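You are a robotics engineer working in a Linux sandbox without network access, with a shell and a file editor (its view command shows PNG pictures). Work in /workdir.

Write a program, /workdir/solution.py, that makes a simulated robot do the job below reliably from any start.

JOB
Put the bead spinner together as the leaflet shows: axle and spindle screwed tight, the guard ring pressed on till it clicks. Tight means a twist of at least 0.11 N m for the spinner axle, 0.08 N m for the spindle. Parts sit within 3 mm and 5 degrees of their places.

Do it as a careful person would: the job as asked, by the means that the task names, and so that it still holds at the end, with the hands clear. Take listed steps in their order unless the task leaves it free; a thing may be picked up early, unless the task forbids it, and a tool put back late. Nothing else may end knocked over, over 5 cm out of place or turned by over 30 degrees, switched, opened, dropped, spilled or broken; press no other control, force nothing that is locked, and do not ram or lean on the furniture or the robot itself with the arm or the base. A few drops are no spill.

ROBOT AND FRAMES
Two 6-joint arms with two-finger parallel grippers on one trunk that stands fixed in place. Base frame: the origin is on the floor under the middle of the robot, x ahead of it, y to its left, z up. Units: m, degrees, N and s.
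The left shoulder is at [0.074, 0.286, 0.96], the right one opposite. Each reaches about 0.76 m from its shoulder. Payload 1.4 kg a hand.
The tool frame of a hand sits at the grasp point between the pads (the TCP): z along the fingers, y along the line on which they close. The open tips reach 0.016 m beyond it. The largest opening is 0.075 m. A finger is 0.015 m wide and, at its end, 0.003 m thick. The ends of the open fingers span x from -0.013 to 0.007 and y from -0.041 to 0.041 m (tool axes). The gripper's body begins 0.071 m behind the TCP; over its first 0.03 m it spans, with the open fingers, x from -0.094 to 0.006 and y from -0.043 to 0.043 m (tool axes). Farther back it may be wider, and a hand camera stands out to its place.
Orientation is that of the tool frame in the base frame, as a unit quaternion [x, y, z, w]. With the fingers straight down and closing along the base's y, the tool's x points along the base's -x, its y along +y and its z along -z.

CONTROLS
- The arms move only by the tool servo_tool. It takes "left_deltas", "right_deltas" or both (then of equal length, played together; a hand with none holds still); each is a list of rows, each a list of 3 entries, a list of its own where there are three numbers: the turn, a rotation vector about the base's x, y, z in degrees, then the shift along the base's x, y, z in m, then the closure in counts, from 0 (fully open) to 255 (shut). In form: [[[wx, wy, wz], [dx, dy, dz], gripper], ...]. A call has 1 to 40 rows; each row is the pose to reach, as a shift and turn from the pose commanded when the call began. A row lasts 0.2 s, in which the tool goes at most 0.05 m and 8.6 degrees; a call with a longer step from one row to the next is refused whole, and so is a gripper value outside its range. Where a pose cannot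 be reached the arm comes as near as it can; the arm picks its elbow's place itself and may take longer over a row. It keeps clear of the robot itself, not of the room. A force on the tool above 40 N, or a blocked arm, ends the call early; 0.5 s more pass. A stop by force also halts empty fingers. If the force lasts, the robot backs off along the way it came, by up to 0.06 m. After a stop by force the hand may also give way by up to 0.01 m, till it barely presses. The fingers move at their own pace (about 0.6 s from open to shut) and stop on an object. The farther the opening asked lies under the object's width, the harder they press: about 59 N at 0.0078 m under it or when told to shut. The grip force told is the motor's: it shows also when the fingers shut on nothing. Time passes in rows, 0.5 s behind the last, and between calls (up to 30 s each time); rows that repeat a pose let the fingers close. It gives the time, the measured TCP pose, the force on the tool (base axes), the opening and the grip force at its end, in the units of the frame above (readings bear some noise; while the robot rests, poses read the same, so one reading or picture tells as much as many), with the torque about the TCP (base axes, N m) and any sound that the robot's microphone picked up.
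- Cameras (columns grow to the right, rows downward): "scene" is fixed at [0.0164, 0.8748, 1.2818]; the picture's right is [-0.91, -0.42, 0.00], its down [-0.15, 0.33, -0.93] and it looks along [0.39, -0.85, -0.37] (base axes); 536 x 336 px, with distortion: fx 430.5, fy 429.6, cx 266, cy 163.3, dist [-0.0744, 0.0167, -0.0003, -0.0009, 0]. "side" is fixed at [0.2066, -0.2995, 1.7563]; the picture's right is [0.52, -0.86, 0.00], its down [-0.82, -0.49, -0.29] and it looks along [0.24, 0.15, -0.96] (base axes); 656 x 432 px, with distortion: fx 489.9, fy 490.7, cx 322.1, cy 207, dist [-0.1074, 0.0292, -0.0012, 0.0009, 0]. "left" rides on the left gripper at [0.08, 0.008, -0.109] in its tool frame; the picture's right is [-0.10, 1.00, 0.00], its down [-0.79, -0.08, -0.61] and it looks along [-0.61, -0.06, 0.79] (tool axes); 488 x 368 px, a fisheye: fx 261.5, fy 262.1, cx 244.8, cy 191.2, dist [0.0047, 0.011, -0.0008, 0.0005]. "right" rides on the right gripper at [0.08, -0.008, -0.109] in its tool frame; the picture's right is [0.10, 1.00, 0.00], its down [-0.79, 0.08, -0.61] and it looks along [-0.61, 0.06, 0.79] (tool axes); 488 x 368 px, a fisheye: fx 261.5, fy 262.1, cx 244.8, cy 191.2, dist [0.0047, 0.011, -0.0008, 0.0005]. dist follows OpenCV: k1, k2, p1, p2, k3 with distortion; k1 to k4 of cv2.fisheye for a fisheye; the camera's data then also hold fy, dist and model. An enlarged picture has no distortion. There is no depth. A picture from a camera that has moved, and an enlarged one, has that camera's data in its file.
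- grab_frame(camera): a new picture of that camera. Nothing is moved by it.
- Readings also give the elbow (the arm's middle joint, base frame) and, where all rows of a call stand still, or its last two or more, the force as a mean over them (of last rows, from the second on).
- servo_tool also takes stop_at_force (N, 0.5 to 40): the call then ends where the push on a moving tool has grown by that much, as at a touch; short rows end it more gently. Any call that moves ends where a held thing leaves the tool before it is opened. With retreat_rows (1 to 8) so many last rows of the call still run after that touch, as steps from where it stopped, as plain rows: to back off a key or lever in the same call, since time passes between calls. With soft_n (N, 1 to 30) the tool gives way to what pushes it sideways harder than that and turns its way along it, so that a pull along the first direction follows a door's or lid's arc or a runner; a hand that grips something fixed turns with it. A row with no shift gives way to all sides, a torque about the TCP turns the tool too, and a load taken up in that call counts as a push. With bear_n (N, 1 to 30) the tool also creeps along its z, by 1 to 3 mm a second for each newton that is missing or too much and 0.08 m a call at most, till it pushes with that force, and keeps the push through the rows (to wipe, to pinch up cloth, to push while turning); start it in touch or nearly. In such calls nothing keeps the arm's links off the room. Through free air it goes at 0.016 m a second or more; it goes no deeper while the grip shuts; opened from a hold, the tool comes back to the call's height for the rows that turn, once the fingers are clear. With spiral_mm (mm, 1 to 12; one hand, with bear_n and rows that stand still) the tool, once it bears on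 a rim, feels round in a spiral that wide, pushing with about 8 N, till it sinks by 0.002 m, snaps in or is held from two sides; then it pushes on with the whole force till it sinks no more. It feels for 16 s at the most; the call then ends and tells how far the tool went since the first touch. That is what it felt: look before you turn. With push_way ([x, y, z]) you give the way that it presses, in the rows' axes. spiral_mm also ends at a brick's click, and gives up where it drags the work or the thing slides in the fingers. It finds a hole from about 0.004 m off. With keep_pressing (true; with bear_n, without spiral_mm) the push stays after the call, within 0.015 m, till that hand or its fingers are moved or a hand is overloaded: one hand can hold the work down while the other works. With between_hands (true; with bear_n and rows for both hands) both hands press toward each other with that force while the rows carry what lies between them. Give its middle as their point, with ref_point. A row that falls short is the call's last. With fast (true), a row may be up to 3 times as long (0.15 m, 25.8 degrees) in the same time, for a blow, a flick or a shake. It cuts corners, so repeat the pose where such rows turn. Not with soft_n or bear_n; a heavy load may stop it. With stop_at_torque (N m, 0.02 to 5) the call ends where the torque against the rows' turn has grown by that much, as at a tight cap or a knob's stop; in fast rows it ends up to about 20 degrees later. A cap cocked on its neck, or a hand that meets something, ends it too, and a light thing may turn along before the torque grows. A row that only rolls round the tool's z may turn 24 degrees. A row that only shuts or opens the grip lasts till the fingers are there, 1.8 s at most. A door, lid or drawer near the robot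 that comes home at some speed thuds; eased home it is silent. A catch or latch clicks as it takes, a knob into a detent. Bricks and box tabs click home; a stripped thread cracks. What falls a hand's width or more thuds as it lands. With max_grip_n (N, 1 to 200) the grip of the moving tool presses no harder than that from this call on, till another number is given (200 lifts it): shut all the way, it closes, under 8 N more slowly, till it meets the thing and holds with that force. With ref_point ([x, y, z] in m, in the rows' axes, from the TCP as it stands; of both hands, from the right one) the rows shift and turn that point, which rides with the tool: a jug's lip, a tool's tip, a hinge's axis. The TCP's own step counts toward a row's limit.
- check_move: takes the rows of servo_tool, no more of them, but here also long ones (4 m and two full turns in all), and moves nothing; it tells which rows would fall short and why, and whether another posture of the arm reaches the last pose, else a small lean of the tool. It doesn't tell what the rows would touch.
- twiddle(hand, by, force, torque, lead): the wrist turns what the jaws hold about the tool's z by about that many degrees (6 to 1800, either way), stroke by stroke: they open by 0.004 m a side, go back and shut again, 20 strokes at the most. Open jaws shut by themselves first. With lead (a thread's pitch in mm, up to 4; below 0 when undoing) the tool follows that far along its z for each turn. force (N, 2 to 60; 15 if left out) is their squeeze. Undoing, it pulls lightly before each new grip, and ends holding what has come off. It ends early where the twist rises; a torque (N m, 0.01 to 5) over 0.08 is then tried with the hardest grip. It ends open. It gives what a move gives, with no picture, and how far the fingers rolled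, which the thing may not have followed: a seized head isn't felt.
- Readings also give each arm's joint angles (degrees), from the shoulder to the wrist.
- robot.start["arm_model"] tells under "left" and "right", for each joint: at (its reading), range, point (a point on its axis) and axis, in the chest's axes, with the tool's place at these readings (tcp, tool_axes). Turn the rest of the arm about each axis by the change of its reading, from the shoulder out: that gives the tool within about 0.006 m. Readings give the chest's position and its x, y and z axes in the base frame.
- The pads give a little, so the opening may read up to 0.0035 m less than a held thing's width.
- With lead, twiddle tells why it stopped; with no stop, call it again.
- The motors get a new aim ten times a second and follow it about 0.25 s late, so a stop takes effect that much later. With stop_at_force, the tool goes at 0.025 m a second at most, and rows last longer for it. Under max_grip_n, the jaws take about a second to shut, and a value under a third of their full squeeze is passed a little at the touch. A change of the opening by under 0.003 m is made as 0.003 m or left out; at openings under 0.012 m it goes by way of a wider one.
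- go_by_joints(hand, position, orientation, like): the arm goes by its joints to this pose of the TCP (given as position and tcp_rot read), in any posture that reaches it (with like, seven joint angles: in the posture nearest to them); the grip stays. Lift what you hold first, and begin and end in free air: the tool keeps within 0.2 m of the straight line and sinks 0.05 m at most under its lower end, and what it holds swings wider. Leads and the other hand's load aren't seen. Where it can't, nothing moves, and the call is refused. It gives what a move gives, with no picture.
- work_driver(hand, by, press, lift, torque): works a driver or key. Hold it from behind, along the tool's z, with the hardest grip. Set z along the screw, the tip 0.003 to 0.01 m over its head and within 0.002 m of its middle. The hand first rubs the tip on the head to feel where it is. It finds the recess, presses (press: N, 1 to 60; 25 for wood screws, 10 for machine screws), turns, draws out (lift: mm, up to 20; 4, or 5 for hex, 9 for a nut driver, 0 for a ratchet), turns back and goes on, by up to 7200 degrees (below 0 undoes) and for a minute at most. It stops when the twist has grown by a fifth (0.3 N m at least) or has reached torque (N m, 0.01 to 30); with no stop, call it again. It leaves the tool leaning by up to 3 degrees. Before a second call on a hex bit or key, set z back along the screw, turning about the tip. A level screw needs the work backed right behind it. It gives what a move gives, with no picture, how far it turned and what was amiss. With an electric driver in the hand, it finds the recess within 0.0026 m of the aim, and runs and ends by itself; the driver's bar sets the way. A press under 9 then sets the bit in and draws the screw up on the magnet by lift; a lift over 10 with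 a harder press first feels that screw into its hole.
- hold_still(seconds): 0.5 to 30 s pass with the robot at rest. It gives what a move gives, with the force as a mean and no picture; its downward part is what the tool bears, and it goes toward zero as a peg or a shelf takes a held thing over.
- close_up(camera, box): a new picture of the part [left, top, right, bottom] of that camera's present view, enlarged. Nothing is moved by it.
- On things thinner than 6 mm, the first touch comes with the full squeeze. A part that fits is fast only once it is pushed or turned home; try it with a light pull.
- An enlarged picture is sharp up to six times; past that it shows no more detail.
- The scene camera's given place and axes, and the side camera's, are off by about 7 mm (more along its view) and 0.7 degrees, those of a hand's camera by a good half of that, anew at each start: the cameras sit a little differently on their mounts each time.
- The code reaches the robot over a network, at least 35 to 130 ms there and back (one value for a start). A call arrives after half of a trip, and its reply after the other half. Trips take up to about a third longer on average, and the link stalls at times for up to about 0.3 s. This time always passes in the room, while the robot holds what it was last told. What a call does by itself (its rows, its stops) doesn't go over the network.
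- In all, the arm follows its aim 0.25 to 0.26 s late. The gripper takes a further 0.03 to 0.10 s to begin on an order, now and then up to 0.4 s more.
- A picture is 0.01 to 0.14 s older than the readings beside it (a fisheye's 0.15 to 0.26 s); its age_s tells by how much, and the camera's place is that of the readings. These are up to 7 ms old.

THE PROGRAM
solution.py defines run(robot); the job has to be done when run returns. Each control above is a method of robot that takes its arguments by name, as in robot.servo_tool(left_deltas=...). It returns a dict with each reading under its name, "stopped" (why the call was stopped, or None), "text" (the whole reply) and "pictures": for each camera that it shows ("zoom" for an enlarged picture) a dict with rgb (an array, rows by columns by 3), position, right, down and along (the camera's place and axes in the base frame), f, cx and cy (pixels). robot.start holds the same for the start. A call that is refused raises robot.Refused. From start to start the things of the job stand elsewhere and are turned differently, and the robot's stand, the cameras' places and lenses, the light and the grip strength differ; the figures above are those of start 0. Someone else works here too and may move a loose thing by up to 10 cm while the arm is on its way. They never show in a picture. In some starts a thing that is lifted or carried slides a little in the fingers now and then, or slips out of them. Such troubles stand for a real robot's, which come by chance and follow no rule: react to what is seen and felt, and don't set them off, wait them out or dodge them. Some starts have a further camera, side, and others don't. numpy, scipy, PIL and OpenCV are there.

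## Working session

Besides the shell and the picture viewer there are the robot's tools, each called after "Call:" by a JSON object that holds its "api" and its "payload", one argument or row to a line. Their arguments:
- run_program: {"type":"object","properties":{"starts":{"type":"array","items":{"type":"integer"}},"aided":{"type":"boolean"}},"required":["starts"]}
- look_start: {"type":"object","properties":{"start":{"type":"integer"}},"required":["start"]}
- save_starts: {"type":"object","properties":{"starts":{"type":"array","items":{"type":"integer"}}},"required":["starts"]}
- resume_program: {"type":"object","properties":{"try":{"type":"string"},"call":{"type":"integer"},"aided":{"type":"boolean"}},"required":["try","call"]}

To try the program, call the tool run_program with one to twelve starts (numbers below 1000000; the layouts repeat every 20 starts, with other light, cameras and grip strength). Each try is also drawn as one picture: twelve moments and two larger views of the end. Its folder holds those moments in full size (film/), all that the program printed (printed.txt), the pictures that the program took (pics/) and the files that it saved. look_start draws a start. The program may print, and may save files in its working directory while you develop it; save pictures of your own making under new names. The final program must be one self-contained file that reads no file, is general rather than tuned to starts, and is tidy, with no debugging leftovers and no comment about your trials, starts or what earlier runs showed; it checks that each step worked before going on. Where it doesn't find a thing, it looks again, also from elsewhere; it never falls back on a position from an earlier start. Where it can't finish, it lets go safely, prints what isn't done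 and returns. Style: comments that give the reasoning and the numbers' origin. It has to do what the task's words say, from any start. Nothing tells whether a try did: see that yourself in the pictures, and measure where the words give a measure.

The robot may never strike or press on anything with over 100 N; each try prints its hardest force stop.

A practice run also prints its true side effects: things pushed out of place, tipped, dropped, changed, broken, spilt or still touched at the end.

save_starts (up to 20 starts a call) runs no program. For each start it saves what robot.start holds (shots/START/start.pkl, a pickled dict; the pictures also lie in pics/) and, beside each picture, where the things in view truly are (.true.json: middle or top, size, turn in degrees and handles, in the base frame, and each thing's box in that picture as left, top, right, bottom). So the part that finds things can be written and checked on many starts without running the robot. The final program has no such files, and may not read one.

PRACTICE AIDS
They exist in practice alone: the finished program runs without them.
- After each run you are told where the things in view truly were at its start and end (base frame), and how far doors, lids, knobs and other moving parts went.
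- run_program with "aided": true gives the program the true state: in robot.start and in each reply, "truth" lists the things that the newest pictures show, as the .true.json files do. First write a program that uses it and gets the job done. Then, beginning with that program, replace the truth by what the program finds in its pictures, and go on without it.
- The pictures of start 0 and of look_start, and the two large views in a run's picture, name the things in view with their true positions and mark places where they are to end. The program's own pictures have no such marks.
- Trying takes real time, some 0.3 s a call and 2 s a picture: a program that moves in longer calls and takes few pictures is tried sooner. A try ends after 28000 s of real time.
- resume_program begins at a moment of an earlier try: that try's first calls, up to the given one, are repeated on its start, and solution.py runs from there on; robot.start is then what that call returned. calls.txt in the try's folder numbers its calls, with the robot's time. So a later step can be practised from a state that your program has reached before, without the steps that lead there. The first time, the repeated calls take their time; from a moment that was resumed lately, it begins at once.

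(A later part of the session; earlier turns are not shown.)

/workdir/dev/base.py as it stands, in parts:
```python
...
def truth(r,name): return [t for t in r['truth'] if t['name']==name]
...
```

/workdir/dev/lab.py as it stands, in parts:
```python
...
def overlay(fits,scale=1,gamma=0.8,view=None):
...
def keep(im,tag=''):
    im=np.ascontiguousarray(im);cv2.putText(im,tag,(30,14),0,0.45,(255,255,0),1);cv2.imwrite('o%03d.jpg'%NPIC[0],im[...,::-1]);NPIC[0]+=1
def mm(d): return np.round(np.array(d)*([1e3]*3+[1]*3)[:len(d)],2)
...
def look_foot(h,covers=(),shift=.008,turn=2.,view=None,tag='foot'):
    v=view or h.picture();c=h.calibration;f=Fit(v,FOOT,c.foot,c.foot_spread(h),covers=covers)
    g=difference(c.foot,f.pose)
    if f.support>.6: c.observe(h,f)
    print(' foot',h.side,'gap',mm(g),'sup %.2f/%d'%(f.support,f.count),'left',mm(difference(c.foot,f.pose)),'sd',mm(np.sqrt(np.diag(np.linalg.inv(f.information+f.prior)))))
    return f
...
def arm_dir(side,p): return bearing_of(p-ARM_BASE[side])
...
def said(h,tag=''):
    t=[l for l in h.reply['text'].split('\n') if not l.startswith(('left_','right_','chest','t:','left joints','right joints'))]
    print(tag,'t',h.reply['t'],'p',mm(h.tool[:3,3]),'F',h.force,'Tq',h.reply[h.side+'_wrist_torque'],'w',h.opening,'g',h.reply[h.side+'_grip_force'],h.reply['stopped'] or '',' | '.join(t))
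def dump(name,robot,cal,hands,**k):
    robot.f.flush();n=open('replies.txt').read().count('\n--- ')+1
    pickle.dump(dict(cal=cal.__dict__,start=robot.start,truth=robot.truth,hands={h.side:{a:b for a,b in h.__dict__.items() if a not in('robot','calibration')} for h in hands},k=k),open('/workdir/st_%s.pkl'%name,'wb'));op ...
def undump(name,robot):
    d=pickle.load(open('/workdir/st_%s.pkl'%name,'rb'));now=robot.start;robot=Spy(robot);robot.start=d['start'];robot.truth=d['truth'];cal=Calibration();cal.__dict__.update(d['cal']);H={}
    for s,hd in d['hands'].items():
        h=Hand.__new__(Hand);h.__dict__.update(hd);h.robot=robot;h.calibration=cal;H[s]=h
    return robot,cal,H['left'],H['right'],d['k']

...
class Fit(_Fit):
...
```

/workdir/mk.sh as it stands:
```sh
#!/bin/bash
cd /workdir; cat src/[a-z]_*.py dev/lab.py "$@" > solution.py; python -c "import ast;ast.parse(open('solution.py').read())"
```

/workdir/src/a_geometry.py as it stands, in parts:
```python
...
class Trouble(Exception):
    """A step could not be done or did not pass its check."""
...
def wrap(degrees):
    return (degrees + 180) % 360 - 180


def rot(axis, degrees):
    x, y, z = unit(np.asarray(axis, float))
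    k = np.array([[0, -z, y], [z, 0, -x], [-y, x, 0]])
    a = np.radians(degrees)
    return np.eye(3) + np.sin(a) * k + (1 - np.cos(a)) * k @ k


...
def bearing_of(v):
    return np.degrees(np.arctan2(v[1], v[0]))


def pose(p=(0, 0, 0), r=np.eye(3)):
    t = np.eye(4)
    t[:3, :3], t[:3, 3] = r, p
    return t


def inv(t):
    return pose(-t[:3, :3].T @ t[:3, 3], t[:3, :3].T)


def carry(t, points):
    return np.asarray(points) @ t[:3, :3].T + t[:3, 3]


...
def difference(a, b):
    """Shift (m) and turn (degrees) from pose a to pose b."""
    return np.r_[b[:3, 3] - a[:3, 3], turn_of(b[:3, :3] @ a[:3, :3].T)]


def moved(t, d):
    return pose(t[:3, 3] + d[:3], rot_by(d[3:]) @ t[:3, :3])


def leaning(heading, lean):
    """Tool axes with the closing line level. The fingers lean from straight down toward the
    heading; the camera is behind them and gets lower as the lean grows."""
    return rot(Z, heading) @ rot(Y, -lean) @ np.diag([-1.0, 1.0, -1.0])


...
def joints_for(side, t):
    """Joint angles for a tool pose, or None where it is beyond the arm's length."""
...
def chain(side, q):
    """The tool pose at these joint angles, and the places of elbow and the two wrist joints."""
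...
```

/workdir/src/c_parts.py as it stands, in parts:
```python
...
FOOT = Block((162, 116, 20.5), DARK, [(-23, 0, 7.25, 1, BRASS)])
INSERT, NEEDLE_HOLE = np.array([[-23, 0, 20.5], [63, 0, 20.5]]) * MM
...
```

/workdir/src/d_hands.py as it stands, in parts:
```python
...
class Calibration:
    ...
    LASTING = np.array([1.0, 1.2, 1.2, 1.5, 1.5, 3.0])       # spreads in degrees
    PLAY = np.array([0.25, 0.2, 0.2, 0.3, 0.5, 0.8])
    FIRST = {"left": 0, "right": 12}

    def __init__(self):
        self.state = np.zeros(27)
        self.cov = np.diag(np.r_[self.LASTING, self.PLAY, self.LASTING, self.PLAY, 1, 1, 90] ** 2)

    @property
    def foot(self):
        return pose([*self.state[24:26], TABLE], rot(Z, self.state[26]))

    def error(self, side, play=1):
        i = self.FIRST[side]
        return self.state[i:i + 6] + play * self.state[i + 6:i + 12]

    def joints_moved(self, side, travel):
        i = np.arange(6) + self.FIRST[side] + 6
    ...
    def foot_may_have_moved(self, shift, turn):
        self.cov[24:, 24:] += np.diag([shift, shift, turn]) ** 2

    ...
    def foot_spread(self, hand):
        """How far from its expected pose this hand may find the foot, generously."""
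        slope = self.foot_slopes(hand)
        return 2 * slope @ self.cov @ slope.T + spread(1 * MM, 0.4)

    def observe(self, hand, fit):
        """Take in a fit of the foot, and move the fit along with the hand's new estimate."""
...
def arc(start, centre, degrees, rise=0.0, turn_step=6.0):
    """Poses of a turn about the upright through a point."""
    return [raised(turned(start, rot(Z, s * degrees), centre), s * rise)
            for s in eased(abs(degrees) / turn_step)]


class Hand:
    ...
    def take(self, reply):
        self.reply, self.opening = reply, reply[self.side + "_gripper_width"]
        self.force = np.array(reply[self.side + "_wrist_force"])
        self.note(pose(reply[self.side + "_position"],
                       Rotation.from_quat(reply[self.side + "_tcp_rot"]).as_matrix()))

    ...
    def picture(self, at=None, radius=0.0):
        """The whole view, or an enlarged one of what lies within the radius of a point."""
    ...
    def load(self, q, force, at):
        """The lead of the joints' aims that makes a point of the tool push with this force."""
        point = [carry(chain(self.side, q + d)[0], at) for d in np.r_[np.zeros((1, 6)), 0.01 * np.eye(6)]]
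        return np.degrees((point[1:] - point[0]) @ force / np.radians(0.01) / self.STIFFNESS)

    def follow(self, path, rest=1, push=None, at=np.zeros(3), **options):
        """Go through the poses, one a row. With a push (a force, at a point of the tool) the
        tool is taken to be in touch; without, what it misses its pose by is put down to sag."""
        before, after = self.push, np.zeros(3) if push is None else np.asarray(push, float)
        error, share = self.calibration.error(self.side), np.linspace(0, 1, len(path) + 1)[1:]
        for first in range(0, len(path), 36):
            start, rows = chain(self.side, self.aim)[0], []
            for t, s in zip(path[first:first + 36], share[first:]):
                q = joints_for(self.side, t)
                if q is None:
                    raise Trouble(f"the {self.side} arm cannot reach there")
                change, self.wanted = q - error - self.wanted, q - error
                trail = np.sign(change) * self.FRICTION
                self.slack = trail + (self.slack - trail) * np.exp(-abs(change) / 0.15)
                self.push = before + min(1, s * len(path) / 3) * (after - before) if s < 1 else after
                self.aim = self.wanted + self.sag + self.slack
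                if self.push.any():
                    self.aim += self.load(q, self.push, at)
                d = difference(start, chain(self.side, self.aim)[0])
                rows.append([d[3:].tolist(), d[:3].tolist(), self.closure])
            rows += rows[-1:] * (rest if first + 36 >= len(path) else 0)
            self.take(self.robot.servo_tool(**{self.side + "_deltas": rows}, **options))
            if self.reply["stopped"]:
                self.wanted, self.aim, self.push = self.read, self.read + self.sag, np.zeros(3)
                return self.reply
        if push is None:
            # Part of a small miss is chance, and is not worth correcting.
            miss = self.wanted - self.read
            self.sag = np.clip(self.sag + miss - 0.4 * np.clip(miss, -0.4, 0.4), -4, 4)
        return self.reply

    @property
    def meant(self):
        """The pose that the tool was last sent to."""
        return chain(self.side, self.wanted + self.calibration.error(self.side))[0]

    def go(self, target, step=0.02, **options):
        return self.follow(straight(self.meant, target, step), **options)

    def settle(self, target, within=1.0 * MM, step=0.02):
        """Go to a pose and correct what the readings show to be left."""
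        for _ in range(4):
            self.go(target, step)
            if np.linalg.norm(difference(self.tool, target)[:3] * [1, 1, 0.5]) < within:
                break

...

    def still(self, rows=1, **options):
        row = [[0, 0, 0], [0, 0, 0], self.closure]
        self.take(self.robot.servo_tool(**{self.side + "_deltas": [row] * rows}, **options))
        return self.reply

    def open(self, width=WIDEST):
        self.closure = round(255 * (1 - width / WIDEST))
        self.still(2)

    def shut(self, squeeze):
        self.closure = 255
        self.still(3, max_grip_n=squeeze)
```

Call:
{"api": "resume_program", "payload": {
  "try": "015_start10",
  "call": 40,
  "aided": true
}}

```text
start 10: the program ran to its end; ended at 316 s after 148 calls; force stops 0; side effects: none; picture: runs/016_start10/film.png
truly, at the start (base frame, m): spinner foot middle [0.464, -0.097, 0.75], turned -87.0 degrees; ball bearing middle [0.388, -0.274, 0.768], turned 91.0 degrees; ball bearing middle [0.304, -0.276, 0.768], turned 91.0 degrees; spacer sleeve middle [0.346, -0.275, 0.773], turned 91.0 degrees; spinner bowl middle [0.459, 0.086, 0.77], turned 88.0 degrees; beading needle middle [0.476, -0.275, 0.796], turned 111.0 degrees; spinner axle middle [0.335, -0.083, 0.753], turned -11.0 degrees; guard ring middle [0.331, 0.064, 0.752], turned -84.0 degrees; spindle middle [0.296, -0.159, 0.75], turned -178.0 degrees; peg block middle [0.394, -0.274, 0.755], turned -89.0 degrees; brake cheek middle [0.358, -0.465, 0.774], turned -93.0 degrees; plain cheek middle [0.428, -0.465, 0.771], turned -86.0 degrees; coil bridge middle [0.503, -0.425, 0.779], turned 3.0 degrees; leaflet middle [0.64, -0.075, 0.873], turned -90.0 degrees; brake cheek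 middle [0.358, -0.545, 0.774], turned -87.0 degrees; plain cheek middle [0.428, -0.545, 0.771], turned -94.0 degrees
truly, at the end (base frame, m): spinner foot middle [0.459, -0.103, 0.75], turned -95.0 degrees; ball bearing middle [0.388, -0.274, 0.768], turned 91.0 degrees; ball bearing middle [0.304, -0.276, 0.768], turned 91.0 degrees; spacer sleeve middle [0.346, -0.275, 0.773], turned 91.0 degrees; spinner bowl middle [0.459, 0.086, 0.77], turned 88.0 degrees; beading needle middle [0.476, -0.275, 0.796], turned 111.0 degrees; spinner axle middle [0.461, -0.08, 0.78], turned -86.0 degrees; guard ring middle [0.331, 0.064, 0.752], turned -84.0 degrees; spindle middle [0.296, -0.159, 0.75], turned -178.0 degrees; leaflet middle [0.64, -0.075, 0.873], turned -90.0 degrees; peg block middle [0.394, -0.274, 0.755], turned -89.0 degrees; coil bridge middle [0.503, -0.425, 0.779], turned 3.0 degrees; plain cheek middle [0.428, -0.465, 0.771], turned -86.0 degrees; brake cheek middle [0.358, -0.465, 0.774], turned -93.0 degrees
0.0067 []
     [0.46, -0.076, 0.783] 132.0 0 [0.756, 0.81] [0.462, -0.099, 0.75] -87.0 0.9
1 [(-0.3, 0.05), (-0.8, 0.04), (-0.2, 0.09), (-0.1, 0.04)] [0.43 0.84 1.12] [-0.5 -1.5  2.9] 0.0065 []
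     [0.46, -0.076, 0.783] 32.0 0 [0.756, 0.81] [0.462, -0.099, 0.75] -87.0 0.93
2 [(-0.0, 0.02), (-0.2, 0.08), (-0.4, 0.04), (0.0, 0.03)] [0.75 0.96 0.8 ] [-0.1 -3.1  4.4] 0.0065 []
     [0.46, -0.076, 0.783] -69.0 0 [0.755, 0.81] [0.462, -0.099, 0.75] -87.0 0.92
3 [(0.0, 0.02), (0.3, 0.08), (-0.4, 0.04), (-0.2, 0.02)] [-0.58  1.45  1.1 ] [ 0.8 -1.1  3.4] 0.0065 []
     [0.462, -0.077, 0.782] -168.0 0 [0.755, 0.81] [0.463, -0.1, 0.75] -88.0 0.89
4 [(-0.3, 0.05), (-0.5, 0.05), (-0.7, 0.1), (-0.5, 0.01)] [0.21 0.09 1.04] [-0.4 -1.6  3.4] 0.0065 []
     [0.462, -0.077, 0.782] 92.0 0 [0.755, 0.809] [0.462, -0.1, 0.75] -88.0 0.95
5 [(-0.4, 0.04), (-0.4, 0.1), (-0.6, 0.04), (-0.2, 0.04)] [0.23 0.48 0.21] [-0.7 -3.   3.9] 0.0065 []
     [0.461, -0.077, 0.782] -8.0 0 [0.755, 0.809] [0.462, -0.1, 0.75] -88.0 0.93
6 [(-0.3, 0.04), (-0.1, 0.08), (0.0, 0.01), (-0.1, 0.07)] [-0.76  1.1  -1.01] [-0.2 -1.   5.8] 0.0065 []
     [0.461, -0.077, 0.782] -107.0 0 [0.754, 0.809] [0.462, -0.1, 0.75] -88.0 0.88
7 [(-0.2, 0.03), (-0.2, 0.06), (-0.3, 0.03), (0.2, 0.01)] [3.66 1.52 2.64] [2.1 0.9 2.3] 0.0065 []
     [0.458, -0.078, 0.781] 152.0 0 [0.754, 0.808] [0.457, -0.1, 0.75] -92.0 0.9
8 [(-0.2, 0.01), (-0.3, 0.0), (-0.5, 0.07), (-0.6, 0.03)] [1.61 2.05 0.52] [-1.7 -1.7  4.3] 0.0067 []
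     [0.459, -0.078, 0.781] 53.0 0 [0.754, 0.808] [0.458, -0.101, 0.75] -93.0 0.92
9 [(-0.4, 0.03), (-0.3, 0.06), (-0.5, 0.02), (-0.4, 0.06)] [0.48 1.02 0.48] [-1.4 -1.   3.7] 0.0065 []
     [0.46, -0.078, 0.781] -47.0 0 [0.753, 0.808] [0.459, -0.101, 0.75] -93.0 0.9
10 [(-0.6, 0.05), (-0.4, 0.02), (-0.3, 0.1), (-0.3, 0.07)] [ 1.96 -0.51  0.97] [-3.3 -2.5  4.3] 0.0065 []
     [0.46, -0.078, 0.78] -147.0 0 [0.753, 0.808] [0.459, -0.101, 0.75] -93.0 0.91
11 [(-0.1, 0.05), (-0.4, 0.08), (-0.5, 0.04), (-0.4, 0.04)] [1.06 1.07 0.81] [-0.9 -0.8  3.1] 0.0067 []
     [0.46, -0.079, 0.78] 114.0 0 [0.753, 0.807] [0.458, -0.102, 0.75] -94.0 0.93
12 [(-0.4, 0.06), (-0.4, 0.01), (-0.3, 0.02), (-0.3, 0.05)] [-0.63  0.89 -2.58] [ 0.6 -1.2  4.2] 0.0065 []
     [0.46, -0.08, 0.78] 14.0 0 [0.753, 0.807] [0.459, -0.103, 0.75] -94.0 0.91
13 [(-0.1, 0.04), (-0.1, 0.06), (-0.5, 0.07), (-0.1, 0.06)] [-0.09  0.9   2.25] [-2.5 -3.4  3.6] 0.0065 []
     [0.461, -0.08, 0.78] -86.0 0 [0.752, 0.807] [0.459, -0.103, 0.75] -95.0 0.88
```

```bash
cd /workdir; head -12 runs/016*/printed.txt | cut -c1-250; cat runs/016*/dumps.txt | tr '\n' ';'
```

```text
 foot right gap [-2.81  1.46 -0.14  0.48 -0.18  0.95] sup 0.92/142 left [-0.   -0.   -0.05  0.14 -0.14  0.01] sd [0.08 0.37 0.16 0.18 0.21 0.11]
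   T spinner axle [0.461, -0.076, 0.783] yaw -128.0 tilt 0 [0.756, 0.811] 
   T spinner foot [0.462, -0.098, 0.75] yaw -87.0 tilt 0 [0.74, 0.761] 
[18, 36, 55, 61, 67, 64, 62, 64, 67, 61, 55, 37, 18]
 foot right gap [-0.21  0.66 -0.7   0.1  -0.52 -0.13] sup 0.92/154 left [-0.06  0.19 -0.08  0.06 -0.29 -0.06] sd [0.08 0.41 0.11 0.1  0.21 0.07]
0 [(-0.2, 0.05), (0.1, 0.05), (-0.4, 0.01), (-0.0, 0.0)] [1.32 1.65 2.64] [ 0.8 -0.3  2.5] 0.0067 []
     [0.46, -0.076, 0.783] 132.0 0 [0.756, 0.81] [0.462, -0.099, 0.75] -87.0 0.9
1 [(-0.3, 0.05), (-0.8, 0.04), (-0.2, 0.09), (-0.1, 0.04)] [0.43 0.84 1.12] [-0.5 -1.5  2.9] 0.0065 []
     [0.46, -0.076, 0.783] 32.0 0 [0.756, 0.81] [0.462, -0.099, 0.75] -87.0 0.93
2 [(-0.0, 0.02), (-0.2, 0.08), (-0.4, 0.04), (0.0, 0.03)] [0.75 0.96 0.8 ] [-0.1 -3.1  4.4] 0.0065 []
     [0.46, -0.076, 0.783] -69.0 0 [0.755, 0.81] [0.462, -0.099, 0.75] -87.0 0.92
3 [(0.0, 0.02), (0.3, 0.08), (-0.4, 0.04), (-0.2, 0.02)] [-0.58  1.45  1.1 ] [ 0.8 -1.1  3.4] 0.0065 []
s0 call 18 t 81.7;s1 call 28 t 100.1;s2 call 38 t 118.0;s3 call 48 t 136.1;s4 call 58 t 154.1;s5 call 68 t 172.3;s6 call 78 t 190.2;s7 call 88 t 208.0;s8 call 98 t 226.1;s9 call 108 t 244.1;s10 call 118 t 262.2;s11 call 128 t 280.2;s12 call 138 t 298.2;s13 call 148 t 316.2;
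```

```bash
cd /workdir; cat > dev/x8.py <<'E'
def run(robot):
    robot,cal,L,R,k=undump('s13',robot)
    hole=carry(cal.foot,INSERT);a=arm_dir('right',hole);LEAN=35
    def at(hd,h): 
        r=leaning(hd,LEAN);return pose(carry(cal.foot,INSERT)+h*Z-r@[0,0,.009],r)
    hit=0
    for i in range(8):
        R.shut(60);c=carry(cal.foot,INSERT);tq=[];F=3 if hit==0 else 10;n=0
        for j in range(25):
            R.follow(arc(R.meant,c,-20 if hit==0 else -2),push=-F*Z,at=np.array([0,0,.009]));lag=difference(R.tool,R.meant);tq.append((round(float(lag[5]),1),R.reply['right_wrist_torque'][2]))
            if lag[5]<-1: n+=1
            if n>=(1 if hit==0 else 6) or (hit==0 and j==4): break
        print(i,tq,mm(lag[:3]),R.force,R.opening,R.reply['right_grip_force'],[l for l in R.reply['text'].split('\n') if 'sound' in l or 'heard' in l])
        hit+=n>0
        R.follow([R.tool]*3,push=np.zeros(3));R.open(.025)
        R.follow(arc(R.meant,c,wrap(a+50-bearing_of(R.meant[:3,2])),turn_step=7));cal.foot_may_have_moved(.003,5)
        v=R.picture();f=Fit(v,FOOT,cal.foot,cal.foot_spread(R));cal.observe(R,f);t=robot.truth['spinner axle'][0];u=robot.truth['spinner foot'][0];print('    ',t['centre'],t['yaw'],t['tilt'],t['foot_top_z'],u['centre'],u['yaw'],round(f.support,2))
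        R.go(at(a+50,.033));dump('t%d'%i,robot,cal,[L,R])
        if hit==2: break
    keep(overlay([f]))
E
./mk.sh dev/x8.py
```

```text
(no output)
```

Call:
{"api": "resume_program", "payload": {
  "try": "016_start10",
  "call": 188,
  "aided": true
}}

```text
start 10: the program crashed; ended at 329 s after 10 calls; force stops 0; side effects: sp axle is still touched; picture: runs/017_start10/film.png
truly, at the start (base frame, m): spinner foot middle [0.464, -0.097, 0.75], turned -87.0 degrees; ball bearing middle [0.388, -0.274, 0.768], turned 91.0 degrees; ball bearing middle [0.304, -0.276, 0.768], turned 91.0 degrees; spacer sleeve middle [0.346, -0.275, 0.773], turned 91.0 degrees; spinner bowl middle [0.459, 0.086, 0.77], turned 88.0 degrees; beading needle middle [0.476, -0.275, 0.796], turned 111.0 degrees; spinner axle middle [0.335, -0.083, 0.753], turned -11.0 degrees; guard ring middle [0.331, 0.064, 0.752], turned -84.0 degrees; spindle middle [0.296, -0.159, 0.75], turned -178.0 degrees; peg block middle [0.394, -0.274, 0.755], turned -89.0 degrees; brake cheek middle [0.358, -0.465, 0.774], turned -93.0 degrees; plain cheek middle [0.428, -0.465, 0.771], turned -86.0 degrees; coil bridge middle [0.503, -0.425, 0.779], turned 3.0 degrees; leaflet middle [0.64, -0.075, 0.873], turned -90.0 degrees; brake cheek middle [0.358, -0.545, 0.774], turned -87.0 degrees; plain cheek middle [0.428, -0.545, 0.771], turned -94.0 degrees
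truly, at the end (base frame, m): spinner foot middle [0.46, -0.103, 0.751], turned -95.0 degrees; ball bearing middle [0.388, -0.274, 0.768], turned 91.0 degrees; ball bearing middle [0.304, -0.276, 0.768], turned 91.0 degrees; spacer sleeve middle [0.346, -0.275, 0.773], turned 91.0 degrees; spinner bowl middle [0.459, 0.086, 0.77], turned 88.0 degrees; beading needle middle [0.476, -0.275, 0.796], turned 111.0 degrees; spinner axle middle [0.462, -0.08, 0.78], turned -125.0 degrees; guard ring middle [0.331, 0.064, 0.752], turned -84.0 degrees; spindle middle [0.296, -0.159, 0.75], turned -178.0 degrees; leaflet middle [0.64, -0.075, 0.873], turned -90.0 degrees; peg block middle [0.394, -0.274, 0.755], turned -89.0 degrees; coil bridge middle [0.503, -0.425, 0.779], turned 3.0 degrees; plain cheek middle [0.428, -0.465, 0.771], turned -86.0 degrees; brake cheek middle [0.358, -0.465, 0.774], turned -93.0 degrees
0 [(-0.4, -0.02), (-1.2, 0.11)] [ 0.43 -0.47  1.01] [ 1.5 -0.4  2.4] 0.0065 50.6 []
     [0.461, -0.08, 0.779] -125.0 0 [0.752, 0.807] [0.46, -0.103, 0.75] -95.0 0.88
Traceback (most recent call last):
  File "solution.py", line 854, in run
    R.follow(arc(R.meant,c,-20 if hit==0 else -2),push=-F*Z,at=np.array([0,0,.009]));lag=difference(R.tool,R.meant);tq.append((round(float(lag[5]),1),R.reply['right_wrist_torque'][2]))
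    ~~~~~~~~^^^^^^^^^^^^^^^^^^^^^^^^^^^^^^^^^^^^^^^^^^^^^^^^^^^^^^^^^^^^^^^^^^^^^^^^
  File "solution.py", line 715, in follow
    self.take(self.robot.servo_tool(**{self.side + "_deltas": rows}, **options))
              ~~~~~~~~~~~~~~~~~~~~~^^^^^^^^^^^^^^^^^^^^^^^^^^^^^^^^^^^^^^^^^^^^
  File "solution.py", line 791, in call
    r=getattr(s._r,n)(**k)
Refused: row 1 steps farther than a row can; nothing moved
```

```bash
cd /workdir; python - <<'E'
s=open('src/d_hands.py').read()
a=s.index("    def follow(");b=s.index("    @property\n    def meant")
s=s[:a]+'''    def follow(self, path, rest=1, push=None, at=np.zeros(3), **options):
        """Go through the poses, one a row. With a push (a force, at a point of the tool) the
        tool is taken to be in touch; without, what it misses its pose by is put down to sag."""
        change = (np.zeros(3) if push is None else push) - self.push
        rising = int(np.ceil(np.linalg.norm(change) / 2))            # 2 N in a row
        error, aims = self.calibration.error(self.side), [self.aim]
        for i, t in enumerate(path + path[-1:] * (rising - len(path))):
            q = joints_for(self.side, t)
            if q is None:
                raise Trouble(f"the {self.side} arm cannot reach there")
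            travel, self.wanted = q - error - self.wanted, q - error
            trail = np.sign(travel) * self.FRICTION
            self.slack = trail + (self.slack - trail) * np.exp(-abs(travel) / 0.15)
            if i < rising:
                self.push = self.push + change / rising
            aims.append(self.wanted + self.sag + self.slack + self.load(q, self.push, at))
        if self.play(aims + aims[-1:] * rest, **options) and push is None:
            # Part of a small miss is chance, and is not worth correcting.
            miss = self.wanted - self.read
            self.sag = np.clip(self.sag + miss - 0.4 * np.clip(miss, -0.4, 0.4), -4, 4)

    def play(self, aims, **options):
        """Send the joints' aims as rows within the limits of a call; False if it was stopped."""
        poses = [chain(self.side, aims[0])[0]]
        for aim in aims[1:]:
            last = poses[-1]
            d = difference(last, chain(self.side, aim)[0])
            n = int(max(np.linalg.norm(d[:3]) / 0.048, np.linalg.norm(d[3:]) / 8.4)) + 1
            poses += [moved(last, d * (i + 1) / n) for i in range(n)]
        for first in range(0, len(poses) - 1, 40):
            steps = [difference(poses[first], t) for t in poses[first + 1:first + 41]]
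            rows = [[d[3:].tolist(), d[:3].tolist(), self.closure] for d in steps]
            self.take(self.robot.servo_tool(**{self.side + "_deltas": rows}, **options))
            if self.reply["stopped"]:
                self.wanted, self.aim, self.push = self.read, self.read + self.sag, np.zeros(3)
                return False
        self.aim = aims[-1]
        return True

'''+s[b:]
s=s.replace('''        point = [carry(''','''        if np.linalg.norm(force) < 1e-6:
            return 0.0
        point = [carry(''')
s=s.replace('''    def still(self, rows=1, **options):
        row = [[0, 0, 0], [0, 0, 0], self.closure]
        self.take(self.robot.servo_tool(**{self.side + "_deltas": [row] * rows}, **options))
        return self.reply
''','''    def still(self, rows=1, **options):
        self.play([self.aim] * (rows + 1), **options)
''')
s=s.replace("return self.follow(","self.follow(")
open('src/d_hands.py','w').write(s)
s=open('dev/x8.py').read()
s=s.replace("F=3 if hit==0 else 10","F=3 if hit==0 else 8").replace("if lag[5]<-1:","if lag[5]<-1.3:")
open('dev/x8.py','w').write(s)
E
./mk.sh dev/x8.py
```

```text
(no output)
```

Call:
{"api": "resume_program", "payload": {
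  "try": "016_start10",
  "call": 188,
  "aided": true
}}

```text
start 10: the program ran to its end; ended at 379 s after 50 calls; force stops 0; side effects: none; picture: runs/018_start10/film.png
truly, at the start (base frame, m): spinner foot middle [0.464, -0.097, 0.75], turned -87.0 degrees; ball bearing middle [0.388, -0.274, 0.768], turned 91.0 degrees; ball bearing middle [0.304, -0.276, 0.768], turned 91.0 degrees; spacer sleeve middle [0.346, -0.275, 0.773], turned 91.0 degrees; spinner bowl middle [0.459, 0.086, 0.77], turned 88.0 degrees; beading needle middle [0.476, -0.275, 0.796], turned 111.0 degrees; spinner axle middle [0.335, -0.083, 0.753], turned -11.0 degrees; guard ring middle [0.331, 0.064, 0.752], turned -84.0 degrees; spindle middle [0.296, -0.159, 0.75], turned -178.0 degrees; peg block middle [0.394, -0.274, 0.755], turned -89.0 degrees; brake cheek middle [0.358, -0.465, 0.774], turned -93.0 degrees; plain cheek middle [0.428, -0.465, 0.771], turned -86.0 degrees; coil bridge middle [0.503, -0.425, 0.779], turned 3.0 degrees; leaflet middle [0.64, -0.075, 0.873], turned -90.0 degrees; brake cheek middle [0.358, -0.545, 0.774], turned -87.0 degrees; plain cheek middle [0.428, -0.545, 0.771], turned -94.0 degrees
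truly, at the end (base frame, m): spinner foot middle [0.457, -0.102, 0.75], turned -100.0 degrees; ball bearing middle [0.388, -0.274, 0.768], turned 91.0 degrees; ball bearing middle [0.304, -0.276, 0.768], turned 91.0 degrees; spacer sleeve middle [0.346, -0.275, 0.773], turned 91.0 degrees; spinner bowl middle [0.459, 0.086, 0.77], turned 88.0 degrees; beading needle middle [0.476, -0.275, 0.796], turned 111.0 degrees; spinner axle middle [0.461, -0.08, 0.779], turned -143.0 degrees; guard ring middle [0.331, 0.064, 0.752], turned -84.0 degrees; spindle middle [0.296, -0.159, 0.75], turned -178.0 degrees; leaflet middle [0.64, -0.075, 0.873], turned -90.0 degrees; peg block middle [0.394, -0.274, 0.755], turned -89.0 degrees; coil bridge middle [0.503, -0.425, 0.779], turned 3.0 degrees; plain cheek middle [0.428, -0.465, 0.771], turned -86.0 degrees; brake cheek middle [0.358, -0.465, 0.774], turned -93.0 degrees
0 [(-0.6, -0.02), (-1.0, 0.11), (-1.2, 0.15), (-1.0, 0.09), (-0.9, 0.18)] [ 1.92 -0.29  0.98] [-0.8 -1.8  4.7] 0.0065 49.9 []
     [0.459, -0.079, 0.779] -142.0 0 [0.752, 0.807] [0.455, -0.102, 0.75] -99.0 0.86
1 [(-0.7, 0.09), (-1.7, 0.14)] [ 0.56 -0.73  0.9 ] [0.8 0.  2.3] 0.0065 50.2 []
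     [0.46, -0.079, 0.779] -142.0 0 [0.752, 0.807] [0.456, -0.102, 0.75] -100.0 0.86
2 [(-0.5, 0.11), (-0.4, 0.13), (-0.5, 0.26), (-0.8, 0.14), (-0.7, 0.16), (-0.7, 0.1), (-0.3, 0.1), (-0.5, 0.2), (-0.8, 0.1), (-0.6, 0.13), (-0.2, 0.05), (-0.6, 0.13), (-0.6, 0.16), (-0.8, 0.14), (-0.6, 0.19), (-1.2, 0.2), (-1.1, 0.25), (-1.2, 0.19), (-1.5, 0.16), (-1.2, 0.15), (-1.5, 0.18), (-1.0, 0.16), (-0.8, 0.12), (-1.0, 0.1), (-1.3, 0.1)] [2.07 0.08 2.75] [ 1.3 -0.3  6.5] 0.0065 50.1 []
     [0.461, -0.08, 0.779] -143.0 0 [0.752, 0.807] [0.457, -0.102, 0.75] -100.0 0.86
```

```bash
cd /workdir; cat >> dev/lab.py <<'E'
def sounds(h): return [l for l in h.reply['text'].split('\n') if not l.startswith(('left_','right_','chest','t:','left joints','right joints'))]
def wrench(h,point):
    """force and torque that the tool puts on the world, from the lead of the aims"""
    t=h.tool;P=pose(point);J=np.array([difference(P,chain(h.side,h.joints+.01*e)[0]@inv(t)@P)*100 for e in np.eye(6)]);J[:,:3]*=180/np.pi
    return np.linalg.solve(J,np.radians(h.aim-h.read-h.sag-h.slack)*h.STIFFNESS)
E
cat > dev/x9.py <<'E'
def run(robot):
    robot,cal,L,R,k=undump('t2',robot)
    hole=carry(cal.foot,INSERT);a=arm_dir('right',hole);LEAN=35
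    def at(hd,h): 
        r=leaning(hd,LEAN);return pose(carry(cal.foot,INSERT)+h*Z-r@[0.007,0,.016]-.002*rot(Z,hd)@X,r)
    R.open(.045);R.settle(at(a+30,.015));look_foot(R);R.settle(at(a+30,.003));dump('collar',robot,cal,[L,R])
    R.shut(60);c=carry(cal.foot,INSERT)+.006*Z;pt=carry(inv(R.tool),c);said(R)
    R.follow([R.meant]*2,push=-12*Z,at=pt)
    for j in range(26):
        R.follow(arc(R.meant,c,-2.5),push=-12*Z,at=pt);lag=difference(R.tool,R.meant);v=R.picture(c,.05)
        t=robot.truth['spinner axle'][0];u=robot.truth['spinner foot'][0]
        print(j,mm(lag),wrench(R,c)[[0,1,2,5]],R.reply['right_wrist_torque'][2],t['yaw'],u['yaw'],u['centre'][:2],*sounds(R))
    keep(v.lens['rgb'])
E
./mk.sh dev/x9.py
```

```text
(no output)
```

Call:
{"api": "resume_program", "payload": {
  "try": "018_start10",
  "call": 238,
  "aided": true
}}

```text
start 10: the program ran to its end; ended at 416 s after 61 calls; force stops 0; side effects: sp foot is still touched; sp axle is still touched; picture: runs/019_start10/film.png
truly, at the start (base frame, m): spinner foot middle [0.464, -0.097, 0.75], turned -87.0 degrees; ball bearing middle [0.388, -0.274, 0.768], turned 91.0 degrees; ball bearing middle [0.304, -0.276, 0.768], turned 91.0 degrees; spacer sleeve middle [0.346, -0.275, 0.773], turned 91.0 degrees; spinner bowl middle [0.459, 0.086, 0.77], turned 88.0 degrees; beading needle middle [0.476, -0.275, 0.796], turned 111.0 degrees; spinner axle middle [0.335, -0.083, 0.753], turned -11.0 degrees; guard ring middle [0.331, 0.064, 0.752], turned -84.0 degrees; spindle middle [0.296, -0.159, 0.75], turned -178.0 degrees; peg block middle [0.394, -0.274, 0.755], turned -89.0 degrees; brake cheek middle [0.358, -0.465, 0.774], turned -93.0 degrees; plain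 cheek middle [0.428, -0.465, 0.771], turned -86.0 degrees; coil bridge middle [0.503, -0.425, 0.779], turned 3.0 degrees; leaflet middle [0.64, -0.075, 0.873], turned -90.0 degrees; brake cheek middle [0.358, -0.545, 0.774], turned -87.0 degrees; plain cheek middle [0.428, -0.545, 0.771], turned -94.0 degrees
truly, at the end (base frame, m): spinner foot middle [0.456, -0.102, 0.75], turned -101.0 degrees; ball bearing middle [0.388, -0.274, 0.768], turned 91.0 degrees; ball bearing middle [0.304, -0.276, 0.768], turned 91.0 degrees; spacer sleeve middle [0.346, -0.275, 0.773], turned 91.0 degrees; spinner bowl middle [0.459, 0.086, 0.77], turned 88.0 degrees; beading needle middle [0.476, -0.275, 0.796], turned 111.0 degrees; spinner axle middle [0.46, -0.08, 0.779], turned -143.0 degrees; guard ring middle [0.331, 0.064, 0.752], turned -84.0 degrees; spindle middle [0.296, -0.159, 0.75], turned -178.0 degrees; leaflet middle [0.64, -0.075, 0.873], turned -90.0 degrees; peg block middle [0.394, -0.274, 0.755], turned -89.0 degrees; coil bridge middle [0.503, -0.425, 0.779], turned 3.0 degrees; plain cheek middle [0.428, -0.465, 0.771], turned -86.0 degrees; brake cheek middle [0.358, -0.465, 0.774], turned -93.0 degrees
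 1.11  5.34  0.99 -0.04 -0.76] [-1.89 -1.06 -9.74 -0.11] 0.25 -143.0 -100.0 [0.457, -0.102]
3 [ 2.69  1.85  5.76  1.13 -0.18 -0.94] [-1.71 -0.88 -9.69 -0.12] 0.3 -143.0 -100.0 [0.457, -0.102]
4 [ 2.57  1.98  5.62  1.06 -0.04 -1.74] [-1.58 -0.06 -9.49 -0.21] 0.4 -143.0 -100.0 [0.457, -0.102]
5 [ 2.67  2.22  5.75  1.17 -0.25 -2.26] [-3.49 -0.68 -9.7  -0.34] 0.47 -143.0 -100.0 [0.456, -0.102]
6 [ 3.07  2.06  5.91  0.93 -0.35 -2.61] [-3.52  0.02 -9.4  -0.4 ] 0.48 -143.0 -100.0 [0.456, -0.102]
7 [ 3.9   2.46  5.89  1.18 -0.59 -1.97] [-2.83 -0.46 -9.9  -0.28] 0.44 -143.0 -100.0 [0.456, -0.102]
8 [ 4.24  2.82  5.91  1.12 -0.88 -1.95] [ -3.63  -0.66 -10.08  -0.29] 0.39 -143.0 -100.0 [0.456, -0.102]
9 [ 4.79  2.99  6.13  1.08 -0.9  -1.91] [ -1.65   0.36 -10.1   -0.25] 0.36 -143.0 -100.0 [0.456, -0.102]
10 [ 5.35  3.17  5.83  1.16 -1.1  -1.76] [ -1.26   0.22 -10.31  -0.2 ] 0.3 -143.0 -100.0 [0.456, -0.102]
11 [ 5.82  3.26  5.65  0.98 -0.99 -1.43] [  0.19   0.75 -10.62  -0.15] 0.32 -143.0 -100.0 [0.456, -0.102]
12 [ 6.1   3.24  5.94  1.05 -1.05 -1.41] [  0.44   0.9  -10.53  -0.16] 0.23 -143.0 -100.0 [0.456, -0.102]
13 [ 6.48  3.6   6.06  1.1  -1.39 -1.96] [ -1.04   0.68 -10.75  -0.24] 0.34 -143.0 -100.0 [0.456, -0.102]
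14 [ 6.77  3.27  5.96  1.2  -1.49 -2.46] [ -1.14   0.8  -10.91  -0.28] 0.43 -143.0 -100.0 [0.456, -0.102]
15 [ 7.17  3.34  5.95  1.42 -1.69 -2.94] [ -1.48   0.89 -11.09  -0.33] 0.46 -143.0 -100.0 [0.456, -0.102]
16 [ 7.99  3.52  5.85  1.22 -1.76 -2.56] [ -0.06   1.24 -11.22  -0.29] 0.42 -143.0 -100.0 [0.456, -0.102]
17 [ 8.11  3.37  5.77  1.11 -2.08 -2.81] [ -0.59   1.41 -11.52  -0.33] 0.41 -143.0 -100.0 [0.456, -0.102]
18 [ 8.83  3.04  6.24  0.93 -2.34 -2.1 ] [ -1.08   0.5  -11.54  -0.2 ] 0.31 -143.0 -100.0 [0.456, -0.102]
19 [ 8.08  3.09  5.53  0.86 -2.38 -1.86] [ -1.35   0.18 -11.84  -0.16] 0.31 -143.0 -100.0 [0.456, -0.102]
20 [ 9.21  2.24  5.92  0.7  -2.78 -1.65] [ -3.    -0.99 -11.96  -0.02] 0.18 -143.0 -100.0 [0.456, -0.102]
21 [ 9.26  2.09  6.    0.71 -2.68 -1.74] [ -1.76  -0.39 -11.76  -0.06] 0.22 -143.0 -100.0 [0.456, -0.102]
22 [ 9.12  2.02  5.91  0.68 -2.66 -2.44] [ -1.57   0.28 -11.61  -0.18] 0.33 -143.0 -100.0 [0.456, -0.102]
23 [ 9.18  1.74  5.7   0.69 -2.78 -2.9 ] [ -1.43   0.68 -11.87  -0.24] 0.42 -143.0 -101.0 [0.456, -0.102]
24 [ 9.44  1.46  5.68  0.8  -3.12 -3.33] [ -3.16  -0.76 -11.98  -0.11] 0.45 -143.0 -101.0 [0.456, -0.102]
25 [ 9.62  0.87  5.29  0.47 -3.29 -3.17] [ -2.16   0.09 -12.09  -0.18] 0.43 -143.0 -101.0 [0.456, -0.102]
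```

```bash
cd /workdir; ls; ls src dev runs; wc -l src/*.py dev/*.py; cat mk.sh
```

```text
dev
mk.sh
mont.py
ov.sh
pics
runs
shots
show.py
solution.py
src
st_collar.pkl
st_hover.pkl
st_in.pkl
st_open.pkl
st_peck0.pkl
st_peck1.pkl
st_peck2.pkl
st_peck3.pkl
st_peck4.pkl
st_peck5.pkl
st_peck6.pkl
st_s0.pkl
st_s1.pkl
st_s10.pkl
st_s11.pkl
st_s12.pkl
st_s13.pkl
st_s2.pkl
st_s3.pkl
st_s4.pkl
st_s5.pkl
st_s6.pkl
st_s7.pkl
st_s8.pkl
st_s9.pkl
st_t0.pkl
st_t1.pkl
st_t2.pkl
start0
tr.py
v
dev:
base.py
cal.py
cal2.py
dbg.py
e1.py
e2.py
e3.py
e4.py
e5.py
fing.py
fing2.py
fit.py
kin.py
lab.py
plot.py
prof.py
prof2.py
reach.py
t.py
t1.py
x1.py
x2.py
x3.py
x4.py
x5.py
x6.py
x7.py
x8.py
x9.py

runs:
002_start0
003_start0
004_start10
004_start16
005_start10
006_start0
007_start4
008_start2
009_start22
009_start31
010_start10
011_start10
012_start10
013_start10
014_start11
014_start2
015_start10
016_start10
017_start10
018_start10
019_start10

src:
a_geometry.py
b_vision.py
c_parts.py
d_hands.py
  167 src/a_geometry.py
  311 src/b_vision.py
   45 src/c_parts.py
  245 src/d_hands.py
   88 dev/base.py
   26 dev/cal.py
   25 dev/cal2.py
   19 dev/dbg.py
   14 dev/e1.py
   20 dev/e2.py
   25 dev/e3.py
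   19 dev/e4.py
   13 dev/e5.py
   12 dev/fing.py
   70 dev/fing2.py
   33 dev/fit.py
   20 dev/kin.py
   89 dev/lab.py
   14 dev/plot.py
   43 dev/prof.py
   20 dev/prof2.py
   23 dev/reach.py
   20 dev/t.py
   12 dev/t1.py
   15 dev/x1.py
   17 dev/x2.py
   24 dev/x3.py
   12 dev/x4.py
   17 dev/x5.py
   33 dev/x6.py
   19 dev/x7.py
   20 dev/x8.py
   13 dev/x9.py
 1543 total
#!/bin/bash
cd /workdir; cat src/[a-z]_*.py dev/lab.py "$@" > solution.py; python -c "import ast;ast.parse(open('solution.py').read())"
```

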